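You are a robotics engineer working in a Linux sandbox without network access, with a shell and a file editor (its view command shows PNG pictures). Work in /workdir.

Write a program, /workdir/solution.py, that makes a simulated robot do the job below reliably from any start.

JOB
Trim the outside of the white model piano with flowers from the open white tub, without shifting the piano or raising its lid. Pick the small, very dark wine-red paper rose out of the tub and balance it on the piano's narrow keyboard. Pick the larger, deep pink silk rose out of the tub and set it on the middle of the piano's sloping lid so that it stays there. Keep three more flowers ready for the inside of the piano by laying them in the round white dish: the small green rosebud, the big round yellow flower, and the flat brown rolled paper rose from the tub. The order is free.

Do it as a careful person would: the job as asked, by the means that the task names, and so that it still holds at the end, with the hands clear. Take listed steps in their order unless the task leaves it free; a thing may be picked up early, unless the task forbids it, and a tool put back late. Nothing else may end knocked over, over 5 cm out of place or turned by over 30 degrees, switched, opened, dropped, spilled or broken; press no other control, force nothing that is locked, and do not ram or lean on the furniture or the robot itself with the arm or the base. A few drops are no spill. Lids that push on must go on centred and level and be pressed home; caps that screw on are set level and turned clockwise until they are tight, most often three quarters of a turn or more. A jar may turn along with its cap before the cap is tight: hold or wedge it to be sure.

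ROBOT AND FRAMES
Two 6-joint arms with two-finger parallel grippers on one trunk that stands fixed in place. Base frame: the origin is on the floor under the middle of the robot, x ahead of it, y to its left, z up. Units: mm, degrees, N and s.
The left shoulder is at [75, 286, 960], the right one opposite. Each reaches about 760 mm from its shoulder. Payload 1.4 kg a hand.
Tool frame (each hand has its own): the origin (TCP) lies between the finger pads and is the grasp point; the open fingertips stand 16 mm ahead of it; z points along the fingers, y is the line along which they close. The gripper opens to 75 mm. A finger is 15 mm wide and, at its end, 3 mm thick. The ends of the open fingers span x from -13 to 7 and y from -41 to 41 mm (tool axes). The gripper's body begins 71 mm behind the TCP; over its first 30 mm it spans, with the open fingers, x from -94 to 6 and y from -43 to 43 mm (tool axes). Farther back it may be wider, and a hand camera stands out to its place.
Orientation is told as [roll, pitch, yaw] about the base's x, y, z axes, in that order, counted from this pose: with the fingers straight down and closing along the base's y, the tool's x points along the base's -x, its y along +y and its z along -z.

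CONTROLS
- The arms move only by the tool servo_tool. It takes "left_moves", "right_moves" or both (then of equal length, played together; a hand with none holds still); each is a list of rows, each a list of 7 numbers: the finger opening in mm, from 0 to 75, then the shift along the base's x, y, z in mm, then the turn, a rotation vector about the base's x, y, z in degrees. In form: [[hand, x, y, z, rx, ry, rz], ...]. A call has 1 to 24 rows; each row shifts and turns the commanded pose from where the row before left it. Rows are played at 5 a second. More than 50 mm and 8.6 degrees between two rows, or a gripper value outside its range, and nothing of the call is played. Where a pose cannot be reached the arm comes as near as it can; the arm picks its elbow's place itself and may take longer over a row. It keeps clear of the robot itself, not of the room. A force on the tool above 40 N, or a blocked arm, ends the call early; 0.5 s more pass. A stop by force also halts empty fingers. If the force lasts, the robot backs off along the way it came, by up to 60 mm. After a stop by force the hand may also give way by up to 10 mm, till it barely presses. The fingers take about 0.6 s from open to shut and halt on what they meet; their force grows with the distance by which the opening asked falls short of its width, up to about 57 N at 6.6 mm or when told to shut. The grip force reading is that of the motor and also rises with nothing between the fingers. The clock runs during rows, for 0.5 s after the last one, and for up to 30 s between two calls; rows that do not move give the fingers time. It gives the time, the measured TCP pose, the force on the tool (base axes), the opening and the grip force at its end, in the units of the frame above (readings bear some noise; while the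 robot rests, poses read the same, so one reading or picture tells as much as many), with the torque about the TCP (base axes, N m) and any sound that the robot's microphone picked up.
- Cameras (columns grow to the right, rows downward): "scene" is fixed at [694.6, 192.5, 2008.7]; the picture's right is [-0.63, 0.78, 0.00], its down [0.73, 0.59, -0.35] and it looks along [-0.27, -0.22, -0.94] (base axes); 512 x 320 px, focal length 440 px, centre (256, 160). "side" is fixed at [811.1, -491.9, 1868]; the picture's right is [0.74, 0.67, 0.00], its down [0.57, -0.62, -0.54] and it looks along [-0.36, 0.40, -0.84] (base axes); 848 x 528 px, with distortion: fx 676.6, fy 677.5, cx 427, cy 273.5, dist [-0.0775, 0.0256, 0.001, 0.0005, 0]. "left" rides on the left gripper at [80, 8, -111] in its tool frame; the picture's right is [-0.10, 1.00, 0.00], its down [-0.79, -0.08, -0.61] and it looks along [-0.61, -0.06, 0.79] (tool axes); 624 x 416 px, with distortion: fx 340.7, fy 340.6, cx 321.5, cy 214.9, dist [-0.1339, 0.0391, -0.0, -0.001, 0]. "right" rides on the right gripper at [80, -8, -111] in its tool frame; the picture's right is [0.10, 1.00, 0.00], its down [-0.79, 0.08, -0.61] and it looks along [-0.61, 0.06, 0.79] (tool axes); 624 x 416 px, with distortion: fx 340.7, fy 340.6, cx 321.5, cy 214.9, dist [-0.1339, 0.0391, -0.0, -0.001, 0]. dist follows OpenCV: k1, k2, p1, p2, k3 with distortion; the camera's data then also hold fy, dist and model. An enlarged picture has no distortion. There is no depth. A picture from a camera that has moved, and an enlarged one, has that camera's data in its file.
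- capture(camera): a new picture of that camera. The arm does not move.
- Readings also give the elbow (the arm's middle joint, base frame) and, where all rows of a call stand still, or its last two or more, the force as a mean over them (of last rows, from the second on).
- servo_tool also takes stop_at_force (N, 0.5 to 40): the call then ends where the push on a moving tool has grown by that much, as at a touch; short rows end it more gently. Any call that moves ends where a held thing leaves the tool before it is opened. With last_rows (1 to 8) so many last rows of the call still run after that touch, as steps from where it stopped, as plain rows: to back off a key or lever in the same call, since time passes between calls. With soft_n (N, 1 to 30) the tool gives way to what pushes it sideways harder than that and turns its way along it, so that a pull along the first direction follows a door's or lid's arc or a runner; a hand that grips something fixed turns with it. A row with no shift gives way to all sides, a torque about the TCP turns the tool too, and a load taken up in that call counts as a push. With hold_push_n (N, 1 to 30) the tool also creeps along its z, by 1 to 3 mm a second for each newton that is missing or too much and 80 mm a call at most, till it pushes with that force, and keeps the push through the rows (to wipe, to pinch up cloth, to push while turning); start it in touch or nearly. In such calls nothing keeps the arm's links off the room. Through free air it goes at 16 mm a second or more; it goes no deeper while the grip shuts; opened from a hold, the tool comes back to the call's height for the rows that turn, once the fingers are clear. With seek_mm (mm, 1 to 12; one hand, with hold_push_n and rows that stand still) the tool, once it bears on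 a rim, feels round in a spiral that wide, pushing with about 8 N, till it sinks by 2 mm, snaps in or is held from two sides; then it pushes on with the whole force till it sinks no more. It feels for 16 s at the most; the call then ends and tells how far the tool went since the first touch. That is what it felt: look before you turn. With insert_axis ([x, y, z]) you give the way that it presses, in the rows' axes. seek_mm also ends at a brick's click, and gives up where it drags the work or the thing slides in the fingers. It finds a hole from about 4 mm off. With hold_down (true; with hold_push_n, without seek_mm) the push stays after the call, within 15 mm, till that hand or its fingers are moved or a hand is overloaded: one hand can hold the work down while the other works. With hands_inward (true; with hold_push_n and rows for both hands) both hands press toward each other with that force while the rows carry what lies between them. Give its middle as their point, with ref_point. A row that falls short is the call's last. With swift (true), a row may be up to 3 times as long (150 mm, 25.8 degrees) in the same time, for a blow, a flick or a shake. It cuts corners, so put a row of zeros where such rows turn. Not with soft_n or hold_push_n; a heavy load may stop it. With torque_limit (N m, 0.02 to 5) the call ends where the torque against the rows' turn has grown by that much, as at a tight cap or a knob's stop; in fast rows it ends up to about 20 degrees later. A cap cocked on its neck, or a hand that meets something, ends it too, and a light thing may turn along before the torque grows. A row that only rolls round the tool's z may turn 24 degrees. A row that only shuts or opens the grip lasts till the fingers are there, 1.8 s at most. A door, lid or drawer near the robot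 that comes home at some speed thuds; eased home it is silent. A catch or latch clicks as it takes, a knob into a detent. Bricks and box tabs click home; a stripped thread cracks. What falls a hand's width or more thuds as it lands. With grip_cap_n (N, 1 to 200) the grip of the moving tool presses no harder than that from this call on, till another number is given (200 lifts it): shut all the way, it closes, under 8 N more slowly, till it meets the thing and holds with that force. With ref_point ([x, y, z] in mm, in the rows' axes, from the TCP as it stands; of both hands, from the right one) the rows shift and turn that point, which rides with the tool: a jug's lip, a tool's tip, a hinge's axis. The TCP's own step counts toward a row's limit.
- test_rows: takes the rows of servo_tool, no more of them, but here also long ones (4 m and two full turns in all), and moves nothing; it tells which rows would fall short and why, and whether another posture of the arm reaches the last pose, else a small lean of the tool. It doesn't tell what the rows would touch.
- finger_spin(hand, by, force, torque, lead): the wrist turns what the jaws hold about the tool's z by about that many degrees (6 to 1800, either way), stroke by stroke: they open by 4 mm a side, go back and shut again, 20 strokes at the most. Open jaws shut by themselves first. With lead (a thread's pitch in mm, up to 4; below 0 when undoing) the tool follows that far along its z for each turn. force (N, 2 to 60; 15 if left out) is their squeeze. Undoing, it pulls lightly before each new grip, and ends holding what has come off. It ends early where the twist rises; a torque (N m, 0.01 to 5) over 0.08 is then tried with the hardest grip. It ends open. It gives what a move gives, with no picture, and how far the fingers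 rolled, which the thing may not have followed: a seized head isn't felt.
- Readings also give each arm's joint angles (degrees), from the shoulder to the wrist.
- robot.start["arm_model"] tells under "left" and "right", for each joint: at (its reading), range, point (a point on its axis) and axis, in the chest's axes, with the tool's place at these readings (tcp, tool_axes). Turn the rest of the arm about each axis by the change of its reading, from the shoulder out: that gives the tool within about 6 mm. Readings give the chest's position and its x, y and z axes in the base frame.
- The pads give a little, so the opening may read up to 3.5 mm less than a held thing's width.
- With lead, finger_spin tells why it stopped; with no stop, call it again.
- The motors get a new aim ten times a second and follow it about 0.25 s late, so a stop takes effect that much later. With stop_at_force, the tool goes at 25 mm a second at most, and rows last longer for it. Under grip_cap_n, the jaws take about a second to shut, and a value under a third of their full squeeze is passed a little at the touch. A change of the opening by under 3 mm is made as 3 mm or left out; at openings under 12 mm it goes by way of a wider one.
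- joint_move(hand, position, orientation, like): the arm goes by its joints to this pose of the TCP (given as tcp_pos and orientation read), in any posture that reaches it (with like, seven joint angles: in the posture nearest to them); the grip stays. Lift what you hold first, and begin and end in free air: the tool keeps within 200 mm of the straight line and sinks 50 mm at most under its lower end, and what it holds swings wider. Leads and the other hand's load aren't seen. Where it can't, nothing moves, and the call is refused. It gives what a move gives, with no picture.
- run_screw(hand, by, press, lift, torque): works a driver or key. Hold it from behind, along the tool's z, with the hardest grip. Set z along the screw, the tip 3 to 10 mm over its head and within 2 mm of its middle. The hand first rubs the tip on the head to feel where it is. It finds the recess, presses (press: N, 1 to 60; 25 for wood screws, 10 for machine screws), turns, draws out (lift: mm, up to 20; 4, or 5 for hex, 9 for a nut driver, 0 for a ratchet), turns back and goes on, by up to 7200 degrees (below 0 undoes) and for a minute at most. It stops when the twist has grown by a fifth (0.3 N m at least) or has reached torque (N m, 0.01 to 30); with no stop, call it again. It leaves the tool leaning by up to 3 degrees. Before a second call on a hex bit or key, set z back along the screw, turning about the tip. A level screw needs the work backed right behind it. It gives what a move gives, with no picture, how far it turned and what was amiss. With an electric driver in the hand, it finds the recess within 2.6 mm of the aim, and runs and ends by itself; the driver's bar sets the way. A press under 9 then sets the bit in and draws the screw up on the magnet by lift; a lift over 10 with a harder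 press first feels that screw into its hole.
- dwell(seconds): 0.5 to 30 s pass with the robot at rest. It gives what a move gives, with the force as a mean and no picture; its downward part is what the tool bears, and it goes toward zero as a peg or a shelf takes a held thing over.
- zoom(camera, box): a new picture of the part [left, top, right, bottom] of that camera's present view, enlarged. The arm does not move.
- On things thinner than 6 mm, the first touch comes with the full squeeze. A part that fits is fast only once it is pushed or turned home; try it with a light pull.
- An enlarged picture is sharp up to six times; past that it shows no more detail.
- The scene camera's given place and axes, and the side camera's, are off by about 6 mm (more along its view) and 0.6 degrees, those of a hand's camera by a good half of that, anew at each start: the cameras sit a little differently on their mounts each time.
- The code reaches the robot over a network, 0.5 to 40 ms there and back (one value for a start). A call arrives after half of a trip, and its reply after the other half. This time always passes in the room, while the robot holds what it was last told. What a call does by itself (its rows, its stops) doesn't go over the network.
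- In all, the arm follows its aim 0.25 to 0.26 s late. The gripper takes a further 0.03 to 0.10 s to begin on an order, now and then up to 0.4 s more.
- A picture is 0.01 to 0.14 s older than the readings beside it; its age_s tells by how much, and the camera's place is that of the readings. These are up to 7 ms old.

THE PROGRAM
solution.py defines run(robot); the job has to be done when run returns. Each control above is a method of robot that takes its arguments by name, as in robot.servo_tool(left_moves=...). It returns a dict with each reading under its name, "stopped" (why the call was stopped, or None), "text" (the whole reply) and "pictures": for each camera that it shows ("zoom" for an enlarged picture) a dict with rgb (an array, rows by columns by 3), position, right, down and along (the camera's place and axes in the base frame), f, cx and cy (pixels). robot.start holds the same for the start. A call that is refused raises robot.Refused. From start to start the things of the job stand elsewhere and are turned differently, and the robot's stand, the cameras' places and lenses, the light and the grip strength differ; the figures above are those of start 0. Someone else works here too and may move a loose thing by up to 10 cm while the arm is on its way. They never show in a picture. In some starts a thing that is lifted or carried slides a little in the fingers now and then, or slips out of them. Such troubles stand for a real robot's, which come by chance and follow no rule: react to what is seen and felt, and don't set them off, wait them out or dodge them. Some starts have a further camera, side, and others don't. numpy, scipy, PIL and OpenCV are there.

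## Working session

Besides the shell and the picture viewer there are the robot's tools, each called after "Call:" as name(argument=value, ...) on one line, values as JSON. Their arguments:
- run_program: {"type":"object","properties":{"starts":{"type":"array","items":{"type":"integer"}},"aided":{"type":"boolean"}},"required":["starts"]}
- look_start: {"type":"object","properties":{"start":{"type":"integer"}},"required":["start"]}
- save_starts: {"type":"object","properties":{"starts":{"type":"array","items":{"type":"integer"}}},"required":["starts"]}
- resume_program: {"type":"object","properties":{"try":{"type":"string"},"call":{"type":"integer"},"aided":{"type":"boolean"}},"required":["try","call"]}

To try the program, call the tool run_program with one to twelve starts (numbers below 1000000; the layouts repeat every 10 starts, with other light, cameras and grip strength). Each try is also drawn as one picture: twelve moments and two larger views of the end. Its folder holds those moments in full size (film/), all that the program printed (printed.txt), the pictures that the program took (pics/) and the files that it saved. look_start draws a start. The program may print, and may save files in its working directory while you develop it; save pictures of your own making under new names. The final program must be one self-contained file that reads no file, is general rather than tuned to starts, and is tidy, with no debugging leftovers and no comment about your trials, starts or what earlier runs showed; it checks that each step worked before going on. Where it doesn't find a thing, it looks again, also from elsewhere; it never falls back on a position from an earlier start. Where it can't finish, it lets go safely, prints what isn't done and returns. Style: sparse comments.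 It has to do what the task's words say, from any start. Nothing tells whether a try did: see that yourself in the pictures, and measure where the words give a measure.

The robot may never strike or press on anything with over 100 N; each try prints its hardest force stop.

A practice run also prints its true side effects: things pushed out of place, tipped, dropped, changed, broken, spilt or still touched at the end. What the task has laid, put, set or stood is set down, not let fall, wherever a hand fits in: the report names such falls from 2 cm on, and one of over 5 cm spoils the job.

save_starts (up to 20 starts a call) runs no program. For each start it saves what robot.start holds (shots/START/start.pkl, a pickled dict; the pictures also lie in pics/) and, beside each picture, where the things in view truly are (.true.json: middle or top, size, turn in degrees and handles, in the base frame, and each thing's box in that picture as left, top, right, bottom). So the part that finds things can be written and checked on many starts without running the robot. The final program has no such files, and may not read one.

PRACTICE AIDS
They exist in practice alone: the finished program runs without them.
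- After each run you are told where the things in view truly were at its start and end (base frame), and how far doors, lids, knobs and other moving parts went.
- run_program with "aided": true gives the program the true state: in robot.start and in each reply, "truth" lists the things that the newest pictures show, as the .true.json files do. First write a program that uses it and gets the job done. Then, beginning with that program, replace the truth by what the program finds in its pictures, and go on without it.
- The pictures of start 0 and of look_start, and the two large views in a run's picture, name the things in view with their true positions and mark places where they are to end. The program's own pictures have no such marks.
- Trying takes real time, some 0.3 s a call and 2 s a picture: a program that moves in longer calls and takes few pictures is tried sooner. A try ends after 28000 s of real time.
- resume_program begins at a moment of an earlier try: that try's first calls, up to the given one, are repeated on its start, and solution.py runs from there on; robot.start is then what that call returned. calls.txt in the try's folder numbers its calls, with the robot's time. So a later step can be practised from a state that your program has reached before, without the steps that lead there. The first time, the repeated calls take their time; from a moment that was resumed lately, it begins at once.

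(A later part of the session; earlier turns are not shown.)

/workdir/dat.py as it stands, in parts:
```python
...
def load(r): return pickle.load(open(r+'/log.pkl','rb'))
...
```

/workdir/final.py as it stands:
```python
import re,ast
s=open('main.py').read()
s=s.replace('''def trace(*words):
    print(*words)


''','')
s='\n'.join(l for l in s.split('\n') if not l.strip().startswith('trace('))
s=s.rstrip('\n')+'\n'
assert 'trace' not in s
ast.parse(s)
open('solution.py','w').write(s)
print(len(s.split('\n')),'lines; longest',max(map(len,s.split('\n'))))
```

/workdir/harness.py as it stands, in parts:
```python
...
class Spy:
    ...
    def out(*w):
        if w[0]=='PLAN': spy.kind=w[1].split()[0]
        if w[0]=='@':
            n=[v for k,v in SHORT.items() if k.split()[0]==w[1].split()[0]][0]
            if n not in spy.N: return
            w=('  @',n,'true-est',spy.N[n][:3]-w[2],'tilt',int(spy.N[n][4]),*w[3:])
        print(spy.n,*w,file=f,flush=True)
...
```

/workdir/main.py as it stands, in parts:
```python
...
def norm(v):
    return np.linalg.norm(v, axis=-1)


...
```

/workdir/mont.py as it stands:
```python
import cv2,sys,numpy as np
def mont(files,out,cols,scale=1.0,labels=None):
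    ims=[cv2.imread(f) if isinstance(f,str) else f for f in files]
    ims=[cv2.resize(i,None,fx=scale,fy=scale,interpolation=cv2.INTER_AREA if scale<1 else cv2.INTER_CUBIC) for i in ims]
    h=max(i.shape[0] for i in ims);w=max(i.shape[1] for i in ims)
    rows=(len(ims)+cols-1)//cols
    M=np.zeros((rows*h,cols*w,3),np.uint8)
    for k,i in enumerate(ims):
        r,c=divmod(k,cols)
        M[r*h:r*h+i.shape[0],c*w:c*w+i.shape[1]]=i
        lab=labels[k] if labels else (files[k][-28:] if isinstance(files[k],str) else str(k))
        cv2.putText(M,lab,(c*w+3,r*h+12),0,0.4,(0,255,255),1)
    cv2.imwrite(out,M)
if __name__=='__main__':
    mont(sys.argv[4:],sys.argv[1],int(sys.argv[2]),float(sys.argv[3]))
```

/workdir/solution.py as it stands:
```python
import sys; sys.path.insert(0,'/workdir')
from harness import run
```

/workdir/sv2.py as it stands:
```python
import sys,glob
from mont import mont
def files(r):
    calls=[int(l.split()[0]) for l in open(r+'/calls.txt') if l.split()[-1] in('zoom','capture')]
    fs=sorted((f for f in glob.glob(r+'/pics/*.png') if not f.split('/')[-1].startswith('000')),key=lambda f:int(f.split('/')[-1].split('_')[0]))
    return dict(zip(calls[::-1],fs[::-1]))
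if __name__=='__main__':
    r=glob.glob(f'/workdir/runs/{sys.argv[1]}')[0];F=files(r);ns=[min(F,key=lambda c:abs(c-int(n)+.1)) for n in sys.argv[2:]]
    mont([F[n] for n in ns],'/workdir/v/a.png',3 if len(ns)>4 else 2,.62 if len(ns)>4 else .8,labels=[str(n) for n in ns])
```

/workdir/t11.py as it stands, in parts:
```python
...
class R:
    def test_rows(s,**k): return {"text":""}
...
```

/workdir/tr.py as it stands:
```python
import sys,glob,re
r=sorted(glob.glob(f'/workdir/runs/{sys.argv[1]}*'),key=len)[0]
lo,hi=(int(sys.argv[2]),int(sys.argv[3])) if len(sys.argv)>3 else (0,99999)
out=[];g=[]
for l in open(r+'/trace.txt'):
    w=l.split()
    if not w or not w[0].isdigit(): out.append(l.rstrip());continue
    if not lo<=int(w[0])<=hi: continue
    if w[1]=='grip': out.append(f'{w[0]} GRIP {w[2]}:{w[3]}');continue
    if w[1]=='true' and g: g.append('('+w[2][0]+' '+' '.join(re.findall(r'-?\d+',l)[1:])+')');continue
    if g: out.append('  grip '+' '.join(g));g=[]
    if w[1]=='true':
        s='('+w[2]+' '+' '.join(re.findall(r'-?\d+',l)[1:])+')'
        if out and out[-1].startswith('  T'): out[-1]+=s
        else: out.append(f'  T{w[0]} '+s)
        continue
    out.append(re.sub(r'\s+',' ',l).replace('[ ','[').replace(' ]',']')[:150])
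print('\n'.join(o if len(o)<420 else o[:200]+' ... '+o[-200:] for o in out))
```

```bash
cd /workdir && python tr.py 130_start127 50 200 | cut -c1-260; cat > ex24.py <<'E'
def run(robot):
    h='right'
    def show(r): print(r['clock'],r[h+'_tcp_pos'],r[h+'_opening'],r[h+'_gripper_force'],[(x['centre'],x['yaw'],x.get('tilt')) for x in r.get('truth',[]) if 'wine' in x['name']],r.get('stopped'))
    for i in range(4): show(robot.dwell(seconds=0.5))
E
printf "import sys; sys.path.insert(0,'/workdir')\nfrom ex24 import run\n" > solution.py
```

```text
50 sighted [0.9 -1. -0.3] 
50 pick 35.0 off [0.6 0.4 -1.1] 
52 sighted [0.8 -1.3 -0.3] 
52 pick 21.0 off [0.8 0.5 1.7] 
56 sighted [1.1 -1.4 -0.2] 
56 pick 8 off [-1.2 -1. -2.4] 
61 sighted [1.3 -1.5 -0.2] 
61 pick 0 off [0.6 -0.1 0.5] 
  T62 (wine 447 81 769 -15 154)
65 GRIP 30.7:1.0
70 GRIP 30.4:0.9
75 GRIP 28.5:1.4
80 GRIP 28.5:1.4
85 GRIP 30.1:0.9
85 @ wine true-est [-5.1 -0.9 -1.4] tilt 155 held [0.3 0. 9.1] 30.1 
  T87 (wine 449 82 889 -14 155)
88 @ wine true-est [-4.3 -1.8 -2.9] tilt 155 sure 0.84 seen 0.0 felt 0 N 0.9 30.1 
  T89 (wine 471 93 860 -15 155)
90 @ wine true-est [-5.2 -1.9 -2.9] tilt 155 sure 0.29 seen -0.0 felt 0 N 1.2 30.1 
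90 keys [0.7 -3.3 1.2] 0.94 
  T91 (wine 473 93 849 -15 155)
91 place 17 off [-0.6 1.5 1.5] 
92 @ wine true-est [-4.8 -1.1 -2.3] tilt 155 sure 0.54 seen 0.0 felt 0 N 1.0 30.1 
92 keys [0.6 -3.7 1.] 0.94 
  T93 (wine 475 91 840 -15 155)
93 place 10.5 off [-0.2 -1.2 -0.1] 
94 @ wine true-est [-5. -1.9 -2.3] tilt 155 sure 0.82 seen 0.0 felt 0 N 0.8 30.1 
  T95 (wine 480 95 839 -15 155)(wine 476 91 834 -15 155)
96 place 6 off [-2. -1.3 -2.2] 
97 @ wine true-est [-4.8 -1.8 -1.6] tilt 155 sure 0.91 seen 0.0 felt 0 N 0.8 30.1 
  T98 (wine 479 95 838 -15 155)(wine 480 95 838 -15 155)(wine 478 94 834 -15 155)
100 place 3.3 off [0.2 -0.8 -0.7] 
101 @ wine true-est [-5.1 -1.6 -1.5] tilt 155 sure 0.96 seen 0.0 felt 0 N 1.1 30.1 
  T102 (wine 480 96 831 -20 145)
102 place 1.5 off [0.3 0.8 -0.2] 
113 PRINT all five flowers are in place 
113 real 165 cpu 17 
```

Call:
resume_program(try="119_start127", call=270, aided=true)

```text
start 127: the program ran to its end; ended at 376 s after 4 calls; force stops 0; side effects: spare flower was dropped, not set down; wine-red paper rose was let fall 8 cm into its place; picture: runs/131_start127/film.png
truly, at the start (base frame, mm): wine-red paper rose middle [584.0, -24.0, 775.0], turned -90.0 degrees; piano keyboard top [483.0, 97.0, 821.0], turned -60.0 degrees; pink silk rose middle [510.0, -50.0, 778.0], turned -90.0 degrees; piano lid top top [592.0, 185.0, 873.0], turned -60.0 degrees; green rosebud middle [394.0, 92.0, 773.0], turned -12.0 degrees; trinket dish middle [337.0, -88.0, 772.0], turned 72.0 degrees; yellow ranunculus middle [334.0, 27.0, 775.0], turned -157.0 degrees; rolled paper rose middle [584.0, -77.0, 771.0], turned -90.0 degrees; tall support block middle [520.0, 118.0, 853.0], turned -60.0 degrees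; black tub lid middle [380.0, 310.0, 762.0], turned -90.0 degrees; piano lid middle [564.0, 163.0, 873.0], turned to 11.9 degrees (shut 12.0, open 96.0); model piano middle [570.0, 150.0, 808.0], turned -60.0 degrees; flower tub middle [530.0, -50.0, 789.0], turned -90.0 degrees; tall support block middle [625.0, 179.0, 853.0], turned -60.0 degrees; glass mixing mat middle [613.0, 368.0, 762.0], turned -90.0 degrees
truly, at the end (base frame, mm): wine-red paper rose middle [420.0, 6.0, 770.0], turned 168.0 degrees; piano keyboard top [483.0, 97.0, 821.0], turned -60.0 degrees; pink silk rose middle [584.0, 186.0, 887.0], turned -95.0 degrees; piano lid top top [592.0, 185.0, 873.0], turned -60.0 degrees; green rosebud middle [314.0, -83.0, 781.0], turned -85.0 degrees; trinket dish middle [335.0, -89.0, 772.0], turned 73.0 degrees; yellow ranunculus middle [351.0, -81.0, 783.0], turned 180.0 degrees; rolled paper rose middle [332.0, -111.0, 776.0], turned 2.0 degrees; black tub lid middle [380.0, 310.0, 762.0], turned -90.0 degrees; wooden plaque middle [350.0, 650.0, 766.0], turned -90.0 degrees; wooden craft stick middle [350.0, 750.0, 761.0], turned -90.0 degrees; flower tub middle [530.0, -51.0, 789.0], turned -90.0 degrees
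truly, parts that move: piano lid turns from 12 (shut) to 96 (open) degrees: 11.9 at the start, 11.9 to 11.9 on the way, 11.9 at the end
373.4 [271.2, -292.9, 994.9] 0.0 0.1 [([420.0, 6.0, 770.0], 168.0, 141)] None
374.4 [271.2, -292.9, 994.9] 0.0 0.0 [([420.0, 6.0, 770.0], 168.0, 141)] None
375.5 [271.3, -292.9, 995.0] 0.0 0.0 [([420.0, 6.0, 770.0], 168.0, 141)] None
376.5 [271.3, -293.0, 995.0] 0.0 0.1 [([420.0, 6.0, 770.0], 168.0, 141)] None
```

```bash
cd /workdir && python - <<'E'
import cv2,numpy as np,json
from sv2 import files
from mont import mont
F=files('/workdir/runs/119_start127');ims=[];ns=[226,266,268,270,272,274,276,278]
for n in ns:
    im=cv2.imread(F[n]);h,w=im.shape[:2];j=json.load(open(F[n][:-4]+'.json'));print(n,np.round(j['position']))
    im=cv2.resize(im[int(h*.25):int(h*.65),int(w*.38):int(w*.65)],(300,300));ims.append(np.uint8(255*(im/255.)**0.7))
mont(ims,'v/a.png',4,1.0,[str(n) for n in ns])
E
```

```text
226 [ 518. -146.  879.]
266 [317.   2. 802.]
268 [316.   2. 924.]
270 [359.   7. 900.]
272 [361.   7. 879.]
274 [362.   8. 875.]
276 [365.  10. 869.]
278 [367.  10. 867.]
```

View /workdir/v/a.png

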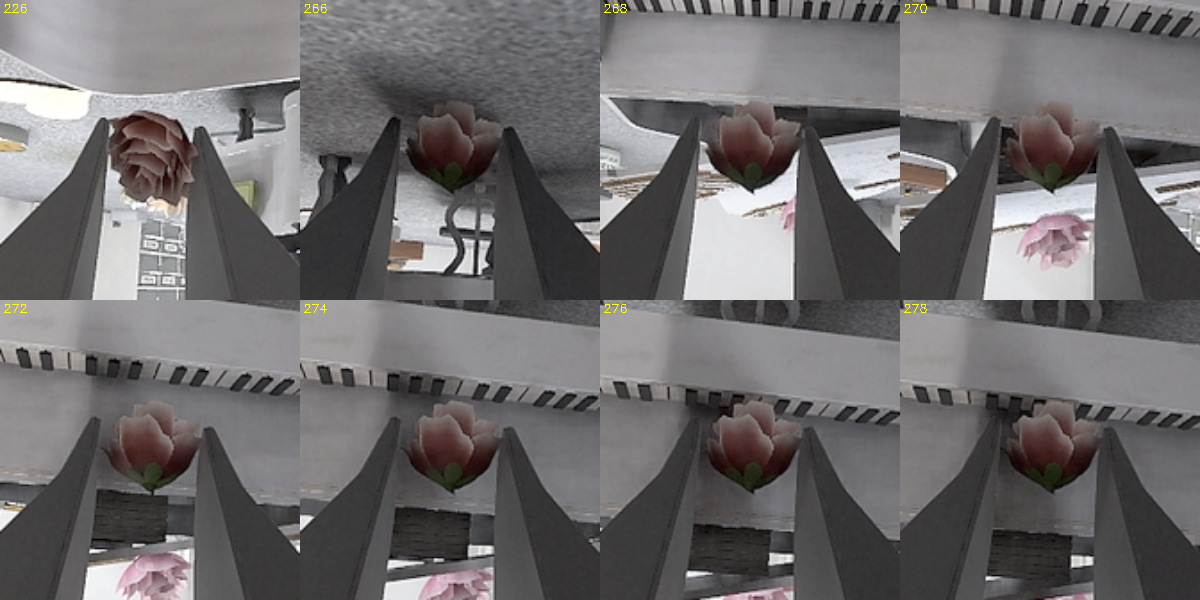

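Call:
resume_program(try="125_start127", call=276, aided=true)

```text
start 127: the program ran to its end; ended at 382 s after 4 calls; force stops 0; side effects: spare flower was dropped, not set down; wine-red paper rose was let fall 8 cm into its place; picture: runs/132_start127/film.png
truly, at the start (base frame, mm): wine-red paper rose middle [584.0, -24.0, 775.0], turned -90.0 degrees; piano keyboard top [483.0, 97.0, 821.0], turned -60.0 degrees; pink silk rose middle [510.0, -50.0, 778.0], turned -90.0 degrees; piano lid top top [592.0, 185.0, 873.0], turned -60.0 degrees; green rosebud middle [394.0, 92.0, 773.0], turned -12.0 degrees; trinket dish middle [337.0, -88.0, 772.0], turned 72.0 degrees; yellow ranunculus middle [334.0, 27.0, 775.0], turned -157.0 degrees; rolled paper rose middle [584.0, -77.0, 771.0], turned -90.0 degrees; tall support block middle [520.0, 118.0, 853.0], turned -60.0 degrees; black tub lid middle [380.0, 310.0, 762.0], turned -90.0 degrees; piano lid middle [564.0, 163.0, 873.0], turned to 11.9 degrees (shut 12.0, open 96.0); model piano middle [570.0, 150.0, 808.0], turned -60.0 degrees; flower tub middle [530.0, -50.0, 789.0], turned -90.0 degrees; tall support block middle [625.0, 179.0, 853.0], turned -60.0 degrees; glass mixing mat middle [613.0, 368.0, 762.0], turned -90.0 degrees
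truly, at the end (base frame, mm): wine-red paper rose middle [420.0, 6.0, 770.0], turned 168.0 degrees; piano keyboard top [483.0, 97.0, 821.0], turned -60.0 degrees; pink silk rose middle [584.0, 186.0, 887.0], turned -95.0 degrees; piano lid top top [592.0, 185.0, 873.0], turned -60.0 degrees; green rosebud middle [314.0, -83.0, 781.0], turned -85.0 degrees; trinket dish middle [335.0, -89.0, 772.0], turned 73.0 degrees; yellow ranunculus middle [351.0, -81.0, 783.0], turned 180.0 degrees; rolled paper rose middle [332.0, -111.0, 776.0], turned 2.0 degrees; black tub lid middle [380.0, 310.0, 762.0], turned -90.0 degrees; wooden plaque middle [350.0, 650.0, 766.0], turned -90.0 degrees; flower tub middle [530.0, -51.0, 789.0], turned -90.0 degrees; wooden craft stick middle [350.0, 750.0, 761.0], turned -90.0 degrees
truly, parts that move: piano lid turns from 12 (shut) to 96 (open) degrees: 11.9 at the start, 11.9 to 11.9 on the way, 11.9 at the end
379.1 [283.1, -290.0, 968.4] 0.0 0.1 [([420.0, 6.0, 770.0], 168.0, 141)] None
380.1 [283.1, -290.0, 968.4] 0.0 0.1 [([420.0, 6.0, 770.0], 168.0, 141)] None
381.1 [283.0, -290.0, 968.3] 0.0 0.1 [([420.0, 6.0, 770.0], 168.0, 141)] None
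382.1 [283.0, -290.0, 968.3] 0.0 0.0 [([420.0, 6.0, 770.0], 168.0, 141)] None
```

```bash
cd /workdir && cat > ex25.py <<'E'
import numpy as np
from scipy.spatial.transform import Rotation
def run(robot):
    h='right';np.set_printoptions(precision=1,suppress=True)
    def show(r):
        R=Rotation.from_euler('xyz',r[h+'_orientation'],degrees=True).as_matrix()@np.diag([-1,1,-1])
        print(r['clock'],r[h+'_tcp_pos'],r[h+'_opening'],r[h+'_gripper_force'],[(np.subtract(x['centre'],r[h+'_tcp_pos'])@R,x['yaw'],x.get('tilt')) for x in r.get('truth',[]) if 'wine' in x['name']],r.get('stopped'))
        return r
    show(robot.dwell(seconds=4))
    rows=[[0,-170/7,38/7,0,0,0,-12/7]]*7+[[0,0,0,-15,0,0,0]]+[[0,0,0,20,0,0,0]]*2+[[0,40/4,60/4,0,0,0,-3]]*4
    back=[[0,*(-np.array(r[1:])).tolist()] for r in rows[::-1]]
    for k in range(3):
        for rr in (rows,back):
            if show(robot.servo_tool(right_moves=rr+[[0]*7]*2))['stopped']: return
E
sed -i 's/ex24/ex25/' solution.py
```

```text
(no output)
```

Call:
resume_program(try="119_start127", call=226, aided=true)

```text
start 127: the program ran to its end; ended at 338 s after 7 calls; force stops 0; side effects: spare flower is still touched; picture: runs/133_start127/film.png
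truly, at the start (base frame, mm): wine-red paper rose middle [584.0, -24.0, 775.0], turned -90.0 degrees; piano keyboard top [483.0, 97.0, 821.0], turned -60.0 degrees; pink silk rose middle [510.0, -50.0, 778.0], turned -90.0 degrees; piano lid top top [592.0, 185.0, 873.0], turned -60.0 degrees; green rosebud middle [394.0, 92.0, 773.0], turned -12.0 degrees; trinket dish middle [337.0, -88.0, 772.0], turned 72.0 degrees; yellow ranunculus middle [334.0, 27.0, 775.0], turned -157.0 degrees; rolled paper rose middle [584.0, -77.0, 771.0], turned -90.0 degrees; tall support block middle [520.0, 118.0, 853.0], turned -60.0 degrees; black tub lid middle [380.0, 310.0, 762.0], turned -90.0 degrees; piano lid middle [564.0, 163.0, 873.0], turned to 11.9 degrees (shut 12.0, open 96.0); model piano middle [570.0, 150.0, 808.0], turned -60.0 degrees; flower tub middle [530.0, -50.0, 789.0], turned -90.0 degrees; tall support block middle [625.0, 179.0, 853.0], turned -60.0 degrees; glass mixing mat middle [613.0, 368.0, 762.0], turned -90.0 degrees
truly, at the end (base frame, mm): wine-red paper rose middle [588.0, -21.0, 869.0], turned -85.0 degrees; piano keyboard top [483.0, 97.0, 821.0], turned -60.0 degrees; pink silk rose middle [584.0, 186.0, 887.0], turned -95.0 degrees; piano lid top top [592.0, 185.0, 873.0], turned -60.0 degrees; green rosebud middle [314.0, -83.0, 781.0], turned -85.0 degrees; trinket dish middle [335.0, -89.0, 772.0], turned 73.0 degrees; yellow ranunculus middle [351.0, -81.0, 783.0], turned 180.0 degrees; rolled paper rose middle [332.0, -111.0, 776.0], turned 2.0 degrees; flower tub middle [530.0, -51.0, 789.0], turned -90.0 degrees; tall support block middle [520.0, 118.0, 853.0], turned -60.0 degrees; piano lid middle [564.0, 163.0, 873.0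], turned to 11.9 degrees (shut 12.0, open 96.0); model piano middle [570.0, 150.0, 808.0], turned -60.0 degrees; tall support block middle [625.0, 179.0, 853.0], turned -60.0 degrees; large wooden heart middle [759.0, 140.0, 761.0], turned -85.0 degrees; art brush middle [820.0, -6.0, 765.0], turned 0.0 degrees; art brush middle [820.0, 22.0, 765.0], turned 0.0 degrees
truly, parts that move: piano lid turns from 12 (shut) to 96 (open) degrees: 11.9 at the start, 11.9 to 11.9 on the way, 11.9 at the end
315.8 [583.7, -26.5, 855.7] 23.2 2.0 [(array([2. , 0.2, 6. ]), -90.0, 1)] None
319.5 [454.8, 70.6, 897.8] 23.2 1.6 [(array([ 1.8, -0.6,  6.5]), -113.0, 1)] None
323.2 [585.8, -26.5, 873.5] 23.2 1.7 [(array([0.7, 0.9, 5.7]), -90.0, 1)] None
327.0 [455.6, 69.8, 897.1] 19.8 3.6 [(array([ 3.4, -0.9,  8.2]), -109.0, 11)] None
330.7 [584.2, -25.4, 874.7] 19.8 3.8 [(array([1.9, 1.7, 7.6]), -86.0, 11)] None
334.4 [453.7, 70.8, 897.4] 19.8 3.0 [(array([ 3.6, -0.9,  8.3]), -109.0, 11)] None
338.1 [586.7, -25.2, 875.2] 19.8 3.5 [(array([1.5, 1.2, 7.4]), -85.0, 10)] None
```

```bash
cd /workdir && cat > ex26.py <<'E'
import numpy as np,time
def run(robot):
    V=eval(open('/workdir/variants.txt').read());h=V['hand'];rng=np.random.default_rng()
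    def mv(rows,cap=None,sh=(0,0,0)): return robot.servo_tool(**{h+'_moves':[[float(x),*map(float,sh),0,0,0] for x in rows]},**({'grip_cap_n':cap} if cap else {}))
    def wine(r):
        w=[x for x in r['truth'] if 'wine' in x['name']]
        return w[0] if w else None
    def feel(n):
        R=[robot.dwell(seconds=0.5) for _ in range(n)];return R[-1],R[-1][h+'_opening'],np.mean([x[h+'_gripper_force'] for x in R[1:]])
    time.sleep(rng.uniform(0,.1));r=robot.dwell(seconds=0.5);w0=wine(r);p0=np.array(r[h+'_tcp_pos']);low=0;n=0
    for start,firm in V['seqs']:
        r=mv([start+6],200)
        for _ in range(3):
            w=wine(r)
            if not w or not w0: break
            d=p0+np.subtract(w['centre'],w0['centre'])*[1,1,0]-r[h+'_tcp_pos']
            if np.linalg.norm(d)<1.8: break
            r=mv([start+6],None,d)
        mv([start]);r,o,F=feel(2);out=[]
        for k in range(9):
            a=o;r=mv([round(a)-3],1.0);e=r[h+'_opening'];st='!' if r['stopped'] else '';r,o,F=feel(4);n+=F>.4
            out.append(f"{a:.0f}>{str(e)+'/' if abs(e-o)>.5 else ''}{o}{st}:{F:.1f}")
            if F>firm: break
            mv([round(o)+3],1.0);r,o,_=feel(2)
        W=o+F/.65
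        mv([0,0,0],1.0);r,o2,F2=feel(3)
        print(*out,f'W{W:.1f}',f'HOLD {o2}:{F2:.1f}' if abs(o2-o)>.5 else '',f"t{wine(r)['tilt']}" if wine(r) and wine(r)['tilt']>3 else '',end='| ')
        o=round(o2);mv([o+3,o+6],1.0)
        low=low+1 if W<V['intact'] else 0
        if low==2: print('BROKEN');break
    print('contacts',n)
E
cat > variants.txt <<'E'
dict(hand='right',intact=24.8,seqs=[(s,1.6) for s in (31,30,31,30,29,30,31,30,29,30,29,30)])
E
sed -i 's/ex25/ex26/' solution.py
```

```text
(no output)
```

Call:
resume_program(try="118_start31", call=208, aided=true)

```text
start 31: the program ran to its end; ended at 1175 s after 871 calls; force stops 0; side effects: spare flower broken; picture: runs/134_start31/film.png
truly, at the start (base frame, mm): wine-red paper rose middle [534.0, -74.0, 775.0], turned -90.0 degrees; piano keyboard top [433.0, 47.0, 821.0], turned -60.0 degrees; pink silk rose middle [460.0, -100.0, 778.0], turned -90.0 degrees; piano lid top top [542.0, 135.0, 873.0], turned -60.0 degrees; green rosebud middle [316.0, -2.0, 773.0], turned 45.0 degrees; trinket dish middle [280.0, -111.0, 772.0], turned -118.0 degrees; yellow ranunculus middle [304.0, 116.0, 775.0], turned 32.0 degrees; rolled paper rose middle [534.0, -127.0, 771.0], turned -90.0 degrees; tall support block middle [470.0, 68.0, 853.0], turned -60.0 degrees; piano lid middle [514.0, 113.0, 873.0], turned to 11.9 degrees (shut 12.0, open 96.0); model piano middle [520.0, 100.0, 808.0], turned -60.0 degrees; black tub lid middle [330.0, 260.0, 762.0], turned -90.0 degrees; flower tub middle [480.0, -100.0, 789.0], turned -90.0 degrees; tall support block middle [575.0, 129.0, 853.0], turned -60.0 degrees; glass mixing mat middle [563.0, 318.0, 762.0], turned -90.0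 degrees
truly, at the end (base frame, mm): wine-red paper rose middle [593.0, -65.0, 775.0], turned -91.0 degrees; piano keyboard top [433.0, 47.0, 821.0], turned -60.0 degrees; pink silk rose middle [534.0, 132.0, 887.0], turned -63.0 degrees; piano lid top top [542.0, 135.0, 873.0], turned -60.0 degrees; green rosebud middle [257.0, -105.0, 781.0], turned -20.0 degrees; trinket dish middle [280.0, -111.0, 772.0], turned -118.0 degrees; yellow ranunculus middle [292.0, -99.0, 783.0], turned 11.0 degrees; rolled paper rose middle [279.0, -131.0, 776.0], turned -92.0 degrees; flower tub middle [520.0, -93.0, 789.0], turned -93.0 degrees; art brush middle [770.0, -56.0, 765.0], turned 0.0 degrees; art brush middle [770.0, -28.0, 765.0], turned 0.0 degrees; model piano middle [520.0, 100.0, 808.0], turned -60.0 degrees; large wooden heart middle [709.0, 90.0, 761.0], turned -85.0 degrees; art brush middle [770.0, 0.0, 765.0], turned 0.0 degrees; tall support block middle [576.0, 129.0, 853.0], turned -60.0 degrees; piano lid middle [514.0, 113.0, 873.0], turned to 11.9 degrees (shut 12.0, open 96.0)
truly, parts that move: piano lid turns from 12 (shut) to 96 (open) degrees: 11.9 at the start, 11.9 to 11.9 on the way, 11.9 at the end
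31>26.6:0.6 30>25.8:0.7 29>24.7!:1.5 28>23.4!:2.9 W27.9  | 30>26.2:0.7 29>25.5!:1.5 29>25.6!:0.9 29>24.3:1.8 W27.1  | 31>26.8:0.5 30>25.8:0.9 29>19.4/26.2!:0.3 29>25.5!:1.0 29>25.5:0.4 28>24.7!:1.0 28>25.3:0.5 28>25.3:0.8 28>25.5:0.9 W30.8 HOLD 21.3:3.2 | 30>26.4:0.4 29>25.5:0.4 29>25.8!:0.1 29>24.9:0.5 28>25.1!:0.5 28>24.1!:0.7 27>23.4!:1.3 26>22.8!:1.4 26>21.5!:2.7 W25.7  | 29>25.3:0.3 28>24.3:1.0 27>24.1:0.4 27>24.1!:0.4 27>23.4!:0.9 26>22.4!:1.3 24>23.0:0.8 26>23.6!:0.7 28>24.5:0.4 W28.3 HOLD 23.8:1.0 | 30>25.6:0.0 29>24.9:0.7 28>23.9:0.6 27>23.2:1.2 26>22.4!:1.2 24>18.4/21.7!:1.0 25>20.3!:2.3 W23.8  t9| 31>26.6:0.0 30>26.6:0.1 30>26.6:0.1 30>26.6:0.0 30>26.6:0.0 30>26.6:0.1 30>25.6:0.2 29>24.7:0.5 28>23.8:0.8 W28.0 HOLD 20.3:2.9 | 30>26.0:0.0 29>25.3:0.3 28>24.1:0.5 27>24.3:0.6 27>23.6!:0.6 28>23.6:0.7 27>23.8!:0.8 27>23.9!:0.3 27>23.9!:0.4 W27.6 HOLD 23.2:0.7 | 29>25.1:0.3 28>25.1:0.5 28>25.3:0.4 28>24.3:0.2 27>23.4!:0.7 26>22.6!:1.3 26>21.9:1.7 W24.5  | 30>25.8:0.3 29>25.8:0.5 29>24.9:0.6 28>23.9:0.7 27>23.2!:0.9 26>22.4!:1.3 26>23.4:0.4 26>22.4:0.3 26>22.4:0.8 W26.7 HOLD 21.7:0.6 t7| 29>24.9:0.6 28>23.9:0.5 27>23.9!:0.6 27>24.1!:0.5 27>23.4:0.6 26>23.4:0.7 26>23.6:0.3 26>23.6/23.0:0.2 26>22.0:0.6 W26.0 HOLD 16.3:4.8 t11| 30>25.8:0.1 29>25.8:0.0 29>24.9:0.1 28>24.9:0.1 28>23.8:0.5 27>23.9:0.3 27>23.0:0.6 26>22.2:1.1 25>21.5!:1.0 W27.0 HOLD 21.7:1.3 | contacts 65
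```

```bash
cd /workdir && cat > ex27.py <<'E'
def run(robot):
    r=robot.test_rows(right_moves=[[30,0,0,0,0,0,0]]);print({k:str(v)[:300] for k,v in r.items() if k!='truth'})
    r=robot.capture(camera='right');print({k:str(v)[:300] for k,v in r.items() if k not in('truth','pictures')})
    r=robot.dwell(seconds=0.5);print(list(r))
    print([x for x in r['truth'] if 'wine' in x['name']])
E
sed -i 's/ex26/ex27/' solution.py
```

```text
(no output)
```

Call:
resume_program(try="118_start31", call=208, aided=true)

```text
start 31: the program ran to its end; ended at 278 s after 3 calls; force stops 0; side effects: none; picture: runs/135_start31/film.png
truly, at the start (base frame, mm): wine-red paper rose middle [534.0, -74.0, 775.0], turned -90.0 degrees; piano keyboard top [433.0, 47.0, 821.0], turned -60.0 degrees; pink silk rose middle [460.0, -100.0, 778.0], turned -90.0 degrees; piano lid top top [542.0, 135.0, 873.0], turned -60.0 degrees; green rosebud middle [316.0, -2.0, 773.0], turned 45.0 degrees; trinket dish middle [280.0, -111.0, 772.0], turned -118.0 degrees; yellow ranunculus middle [304.0, 116.0, 775.0], turned 32.0 degrees; rolled paper rose middle [534.0, -127.0, 771.0], turned -90.0 degrees; tall support block middle [470.0, 68.0, 853.0], turned -60.0 degrees; piano lid middle [514.0, 113.0, 873.0], turned to 11.9 degrees (shut 12.0, open 96.0); model piano middle [520.0, 100.0, 808.0], turned -60.0 degrees; black tub lid middle [330.0, 260.0, 762.0], turned -90.0 degrees; flower tub middle [480.0, -100.0, 789.0], turned -90.0 degrees; tall support block middle [575.0, 129.0, 853.0], turned -60.0 degrees; glass mixing mat middle [563.0, 318.0, 762.0], turned -90.0 degrees
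truly, at the end (base frame, mm): wine-red paper rose middle [534.0, -74.0, 775.0], turned -90.0 degrees; piano keyboard top [433.0, 47.0, 821.0], turned -60.0 degrees; pink silk rose middle [534.0, 132.0, 887.0], turned -63.0 degrees; piano lid top top [542.0, 135.0, 873.0], turned -60.0 degrees; green rosebud middle [257.0, -105.0, 781.0], turned -20.0 degrees; trinket dish middle [280.0, -111.0, 772.0], turned -118.0 degrees; yellow ranunculus middle [292.0, -99.0, 783.0], turned 11.0 degrees; rolled paper rose middle [279.0, -131.0, 776.0], turned -92.0 degrees; flower tub middle [480.0, -100.0, 789.0], turned -90.0 degrees; model piano middle [520.0, 100.0, 808.0], turned -60.0 degrees; piano lid middle [514.0, 113.0, 873.0], turned to 11.9 degrees (shut 12.0, open 96.0); tall support block middle [575.0, 129.0, 853.0], turned -60.0 degrees; art brush middle [770.0, -56.0, 765.0], turned 0.0 degrees; large wooden heart middle [709.0, 90.0, 761.0], turned -85.0 degrees; art brush middle [770.0, -28.0, 765.0], turned 0.0 degrees; art brush middle [770.0, 0.0, 765.0], turned 0.0 degrees
truly, parts that move: piano lid turns from 12 (shut) to 96 (open) degrees: 11.9 at the start, 11.9 to 11.9 on the way, 11.9 at the end
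{'stopped': 'None', 'text': 'every row is in reach', 'every row is in reach': '', 'pictures': '{}'}
{'stopped': 'None', 'text': 'taken', 'taken': ''}
['stopped', 'text', 'clock', 'left_tcp_pos', 'left_orientation', 'left_ft_force', 'left_mean force', 'left_moment', 'left_opening', 'left_gripper_force', 'left_joint angles', 'left_elbow', 'right_tcp_pos', 'right_orientation', 'right_ft_force', 'right_mean force', 'right_moment', 'right_opening', 'right_gripper_force', 'right_joint angles', 'right_elbow', 'chest position', 'chest axes', 'truth', 'pictures']
[{'name': 'wine-red paper rose', 'centre': [534.0, -74.0, 775.0], 'size': [27.0, 33.0, 23.0], 'yaw': -90.0, 'tilt': 0, 'foot_top_z': [763.0, 786.0]}]
```

```bash
cd /workdir && cat > ex28.py <<'E'
import numpy as np,time,pickle
def run(robot):
    V=eval(open('/workdir/variants.txt').read());h=V['hand'];S=[];e=[5.]
    def mv(rows,cap=None,o=0):
        e[0]*=-1
        return robot.servo_tool(**{h+'_moves':[[float(x),0,0,0,0,0,0] for x in rows],**({'left_moves':[[53.,0,0,e[0],0,0,0]]*len(rows)} if o else {})},**({'grip_cap_n':cap} if cap else {}))
    for st,to,cap,n in V['runs']:
        mv([st+6],200);mv([st+3]);mv([st]);a=robot.dwell(seconds=0.5);r=mv([to],cap,1);seq=[];t0=time.time()
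        for i in range(n):
            p=robot.capture(camera=h)['pictures'][h]
            seq.append((p.get('age_s'),p['rgb'][100:330,200:450].copy()));time.sleep(V['dt'])
        d=robot.dwell(seconds=0.5);print(a[h+'_opening'],round(r['clock']-a['clock'],1),r[h+'_opening'],r[h+'_gripper_force'],r['stopped'],round(d['clock']-r['clock'],1),d[h+'_opening'],d[h+'_gripper_force'],round(time.time()-t0))
        S.append((a[h+'_opening'],r[h+'_opening'],d[h+'_opening'],seq))
        mv([round(d[h+'_opening'])+4],1)
    pickle.dump(S,open('poll.pkl','wb'))
E
cat > variants.txt <<'E'
dict(hand='right',dt=0.02,runs=[(29,26,200,30),(29,26,200,30),(29,25,200,30),(29,26,200,30)])
E
sed -i 's/ex27/ex28/' solution.py
```

```text
(no output)
```

Call:
resume_program(try="118_start31", call=208, aided=true)

```text
start 31: the program ran to its end; ended at 312 s after 148 calls; force stops 0; side effects: none; picture: runs/136_start31/film.png
truly, at the start (base frame, mm): wine-red paper rose middle [534.0, -74.0, 775.0], turned -90.0 degrees; piano keyboard top [433.0, 47.0, 821.0], turned -60.0 degrees; pink silk rose middle [460.0, -100.0, 778.0], turned -90.0 degrees; piano lid top top [542.0, 135.0, 873.0], turned -60.0 degrees; green rosebud middle [316.0, -2.0, 773.0], turned 45.0 degrees; trinket dish middle [280.0, -111.0, 772.0], turned -118.0 degrees; yellow ranunculus middle [304.0, 116.0, 775.0], turned 32.0 degrees; rolled paper rose middle [534.0, -127.0, 771.0], turned -90.0 degrees; tall support block middle [470.0, 68.0, 853.0], turned -60.0 degrees; piano lid middle [514.0, 113.0, 873.0], turned to 11.9 degrees (shut 12.0, open 96.0); model piano middle [520.0, 100.0, 808.0], turned -60.0 degrees; black tub lid middle [330.0, 260.0, 762.0], turned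 -90.0 degrees; flower tub middle [480.0, -100.0, 789.0], turned -90.0 degrees; tall support block middle [575.0, 129.0, 853.0], turned -60.0 degrees; glass mixing mat middle [563.0, 318.0, 762.0], turned -90.0 degrees
truly, at the end (base frame, mm): wine-red paper rose middle [536.0, -75.0, 775.0], turned -92.0 degrees; piano keyboard top [433.0, 47.0, 821.0], turned -60.0 degrees; pink silk rose middle [534.0, 132.0, 887.0], turned -63.0 degrees; piano lid top top [542.0, 135.0, 873.0], turned -60.0 degrees; green rosebud middle [257.0, -105.0, 781.0], turned -20.0 degrees; trinket dish middle [280.0, -111.0, 772.0], turned -118.0 degrees; yellow ranunculus middle [292.0, -99.0, 783.0], turned 11.0 degrees; rolled paper rose middle [279.0, -131.0, 776.0], turned -92.0 degrees; flower tub middle [480.0, -100.0, 789.0], turned -90.0 degrees; model piano middle [520.0, 100.0, 808.0], turned -60.0 degrees; piano lid middle [514.0, 113.0, 873.0], turned to 11.9 degrees (shut 12.0, open 96.0); tall support block middle [575.0, 129.0, 853.0], turned -60.0 degrees; large wooden heart middle [709.0, 90.0, 761.0], turned -85.0 degrees; art brush middle [770.0, -56.0, 765.0], turned 0.0 degrees; art brush middle [770.0, -28.0, 765.0], turned 0.0 degrees; art brush middle [770.0, 0.0, 765.0], turned 0.0 degrees
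truly, parts that move: piano lid turns from 12 (shut) to 96 (open) degrees: 11.9 at the start, 11.9 to 11.9 on the way, 11.9 at the end
29.4 0.9 24.3 1.9 stopped in row 1 (right hand): the held thing left the tool; the commanded pose is now the measured one 3.0 24.3 1.8 20
28.7 1.3 27.0 0.1 None 2.9 25.6 0.8 22
28.7 0.9 23.6 2.1 stopped in row 1 (right hand): the held thing left the tool; the commanded pose is now the measured one 2.9 23.6 1.9 24
28.7 1.0 25.6 0.4 stopped in row 1 (right hand): the held thing left the tool; the commanded pose is now the measured one 3.0 25.6 0.9 25
```

```bash
cd /workdir && ls && cat build.sh && sh build.sh && python final.py && cmp solution.py sol_v3.py; wc -l solution.py src/*.py
```

```text
__pycache__
an.py
an2.py
build.sh
cal9.pkl
calfit.py
dat.py
devlib.py
ends.py
ex1.py
ex10.py
ex11.py
ex12.py
ex13.py
ex14.py
ex15.py
ex16.py
ex17.py
ex18.py
ex19.py
ex2.py
ex20.py
ex21.py
ex22.py
ex23.py
ex24.py
ex25.py
ex26.py
ex27.py
ex28.py
ex3.py
ex4.py
ex5.py
ex6.py
ex7.py
ex8.py
ex9.pkl
ex9.py
ex9s.py
final.py
fr.py
fr2.py
fr3.pkl
fr3.py
grips.py
harness.py
inject.txt
kin.py
m4.pkl
main.py
meas.py
mkset.py
mont.py
off.py
ortho.py
phase.pkl
phase.py
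pics
pollv.py
reg.py
rel.py
revive.py
rp.py
runs
set.pkl
shots
slips.py
slips2.py
sol_v1.py
sol_v2.py
sol_v3.py
solution.py
src
src_bak1
src_bak2
src_bak3
src_bak4
start0
stub.py
summ.py
sv.py
sv2.py
t1.py
t10.py
t11.py
t12.py
t13.py
t14.py
t15.py
t16.py
t17.py
t18.py
t2.py
t20.py
t3.py
t4.py
t5.py
t6.py
t7.py
t8.py
t9.py
tr.py
v
variants.txt
w.pkl
zs.py
cd /workdir; cat src/*.py > main.py
1430 lines; longest 120
  1429 solution.py
   192 src/10_base.py
    42 src/20_chain.py
   171 src/30_calib.py
   144 src/40_arm.py
   163 src/50_bench.py
   140 src/55_sight.py
   188 src/60_plan.py
   404 src/70_job.py
  2873 total
```

```bash
cd /workdir && cat src/40_arm.py
```

```text
def between(start, end, stride=25.0):
    """Poses on the straight way, at most stride apart."""
    step = start.step_to(end)
    count = int(np.ceil(max(norm(step[:3]) / stride, norm(step[3:]) / 4.5, 1)))
    return [start.moved(step * (k + 1) / count) for k in range(count)]


class Arm:
    """One arm, moved in true poses: its readings are corrected and its commands lead the friction."""
    FRICTION = np.array([0.2, 0.72, 0.5, 0.48, 0.32, 0.2])
    LEAST_BEND, LEAST_WIDTH, FIRM, NO_CAP = 33.0, 10, 1.45, 200

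    def __init__(self, robot, hand, calibration):
        self.robot, self.hand, self.calibration = robot, hand, calibration
        self.chain = Chain(robot.start, hand)
        self.asked, self.width, self.lead = float(FULL_OPENING), None, np.outer([-1, 1], self.FRICTION)
        self.note(robot.start)
        self.command, self.other = self.read, None
        self.mount = self.read.inverse() @ View.of(robot.start["pictures"][hand]).pose

    def note(self, reply):
        axes = Rotation.from_euler("xyz", reply[self.hand + "_orientation"], degrees=True).as_matrix()
        self.read = Pose(np.array(reply[self.hand + "_tcp_pos"], float), axes @ FINGERS_DOWN)
        coarse = np.array(reply[self.hand + "_joint angles"])[Chain.JOINTS]
        fine = self.chain.solve(self.read, coarse)
        self.q = coarse if fine is None else fine
        self.opening, self.squeeze = reply[self.hand + "_opening"], reply[self.hand + "_gripper_force"]

    @property
    def pose(self):
        return self.read.moved(self.calibration.error(self.hand, self.chain, self.q, self.read))

    def joints(self, pose, q=None):
        """The joint readings at which the tool truly has this pose; None if it is too far."""
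        q, read = self.q if q is None else q, pose
        for _ in range(2):
            read = pose.moved(-self.calibration.error(self.hand, self.chain, q, read))
            q = self.chain.solve(read, q)
            if q is None:
                break
        return q

    def reaches(self, pose, leeway=3.0):
        """A nearly straight elbow does not count: there the readings cannot be trusted."""
        q = self.joints(pose)
        return self.chain.leeway(q) > leeway and q[2] > self.LEAST_BEND + leeway

    def admits(self, poses):
        """Whether the robot finds the way through these poses clear of its own body."""
        q, aims = self.q, [self.command]
        for pose in poses:
            q = self.joints(pose, q)
            if q is None:
                return False
            aims.append(self.chain.forward(q)[0])
        rows = [[self.asked, *a.step_to(b).tolist()] for a, b in zip(aims, aims[1:])]
        return "fall short" not in self.robot.test_rows(**{self.hand + "_moves": rows})["text"]

    def play(self, rows, **options):
        """Returns why the rows were cut short, if they were; that resets the commands of both arms."""
        for first in range(0, len(rows), 24):
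            reply = self.robot.servo_tool(**{self.hand + "_moves": rows[first:first + 24]}, **options)
            self.note(reply)
            if reply["stopped"]:
                for arm in (self, self.other):
                    arm.note(reply)
                    arm.command = arm.read
                if "left the tool" in reply["stopped"]:
                    self.width = None
                return reply["stopped"]
        return None

    def follow(self, poses):
        q, command, rows = self.q, self.command, []
        for pose in poses:
            goal = self.joints(pose, q)
            if self.chain.leeway(goal) < 0:
                raise Trouble(f"the {self.hand} arm cannot reach {pose.p.round()}")
            heading = np.clip((goal - q) / 0.08, -1, 1)
            aim = goal + self.lead.mean(0) + heading * (self.lead[1] - self.lead[0]) / 2
            aim = self.chain.forward(np.clip(aim, *(self.chain.limits + [0.3, -0.3]).T))[0]
            step = command.step_to(aim)
            count = int(max(norm(step[:3]) / 48, norm(step[3:]) / 8.2)) + 1
            rows += [[self.asked, *(step / count).tolist()]] * count
            q, command = goal, aim
        self.command = command
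        stopped = self.play(rows + [[self.asked] + [0.0] * 6] * 2)
        if stopped:
            raise Trouble(f"the {self.hand} arm was {stopped}")
        pushed = np.abs(heading) == 1
        side = (heading[pushed] > 0).astype(int)
        self.lead[side, pushed] += 0.6 * np.clip(q - self.q, -0.5, 0.5)[pushed]
        self.lead = np.clip(self.lead, np.outer([-1, 1], self.FRICTION) - 1, np.outer([-1, 1], self.FRICTION) + 1)

    def go(self, *poses, stride=25.0):
        self.follow([step for a, b in zip((self.pose, *poses), poses) for step in between(a, b, stride)])

    def settle(self, pose, within=0.8, tries=8):
        for _ in range(tries):
            if norm(self.pose.p - pose.p) < within:
                break
            self.go(pose, stride=4.0)
        if norm(self.pose.p - pose.p) > within + 6:
            raise Trouble(f"the {self.hand} arm did not get to {pose.p.round()}")

    def move_fingers(self, *openings, **options):
        self.asked, self.width = float(openings[-1]), None
        self.play([[float(opening)] + [0.0] * 6 for opening in openings], **options)

    def set_opening(self, opening):
        self.move_fingers(opening, grip_cap_n=self.NO_CAP)

    def shut(self, force):
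        """Shuts the fingers with a capped force, and tells whether they come to rest firmly."""
        resting = []
        for _ in range(8):
            before = self.opening
            self.move_fingers(0, 0, 0, grip_cap_n=force)
            resting = (resting if abs(self.opening - before) < 0.6 else []) + [self.squeeze]
            if len(resting) == 4:
                break
        trace("grip", self.opening, round(np.mean(resting[-3:]), 1))
        self.width = self.opening
        return np.mean(resting[-3:]) > self.FIRM

    @property
    def holding(self):
        return self.width is not None and self.LEAST_WIDTH < self.opening < self.width + 4

    def release(self, opening):
        first = round(self.opening) + 3
        self.move_fingers(*range(first, max(opening, first) + 1, 3))

    def picture(self):
        """A picture of the hand's camera, with the camera's pose in the tool's frame."""
        return replace(zoom(self.robot, self.hand), pose=self.mount)


def zoom(robot, camera, box=None):
    if box is None:
        box = [0, 0, *robot.start["pictures"][camera]["rgb"].shape[1::-1]]
    return View.of(robot.zoom(camera=camera, box=[int(b) for b in box])["pictures"]["zoom"])
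```

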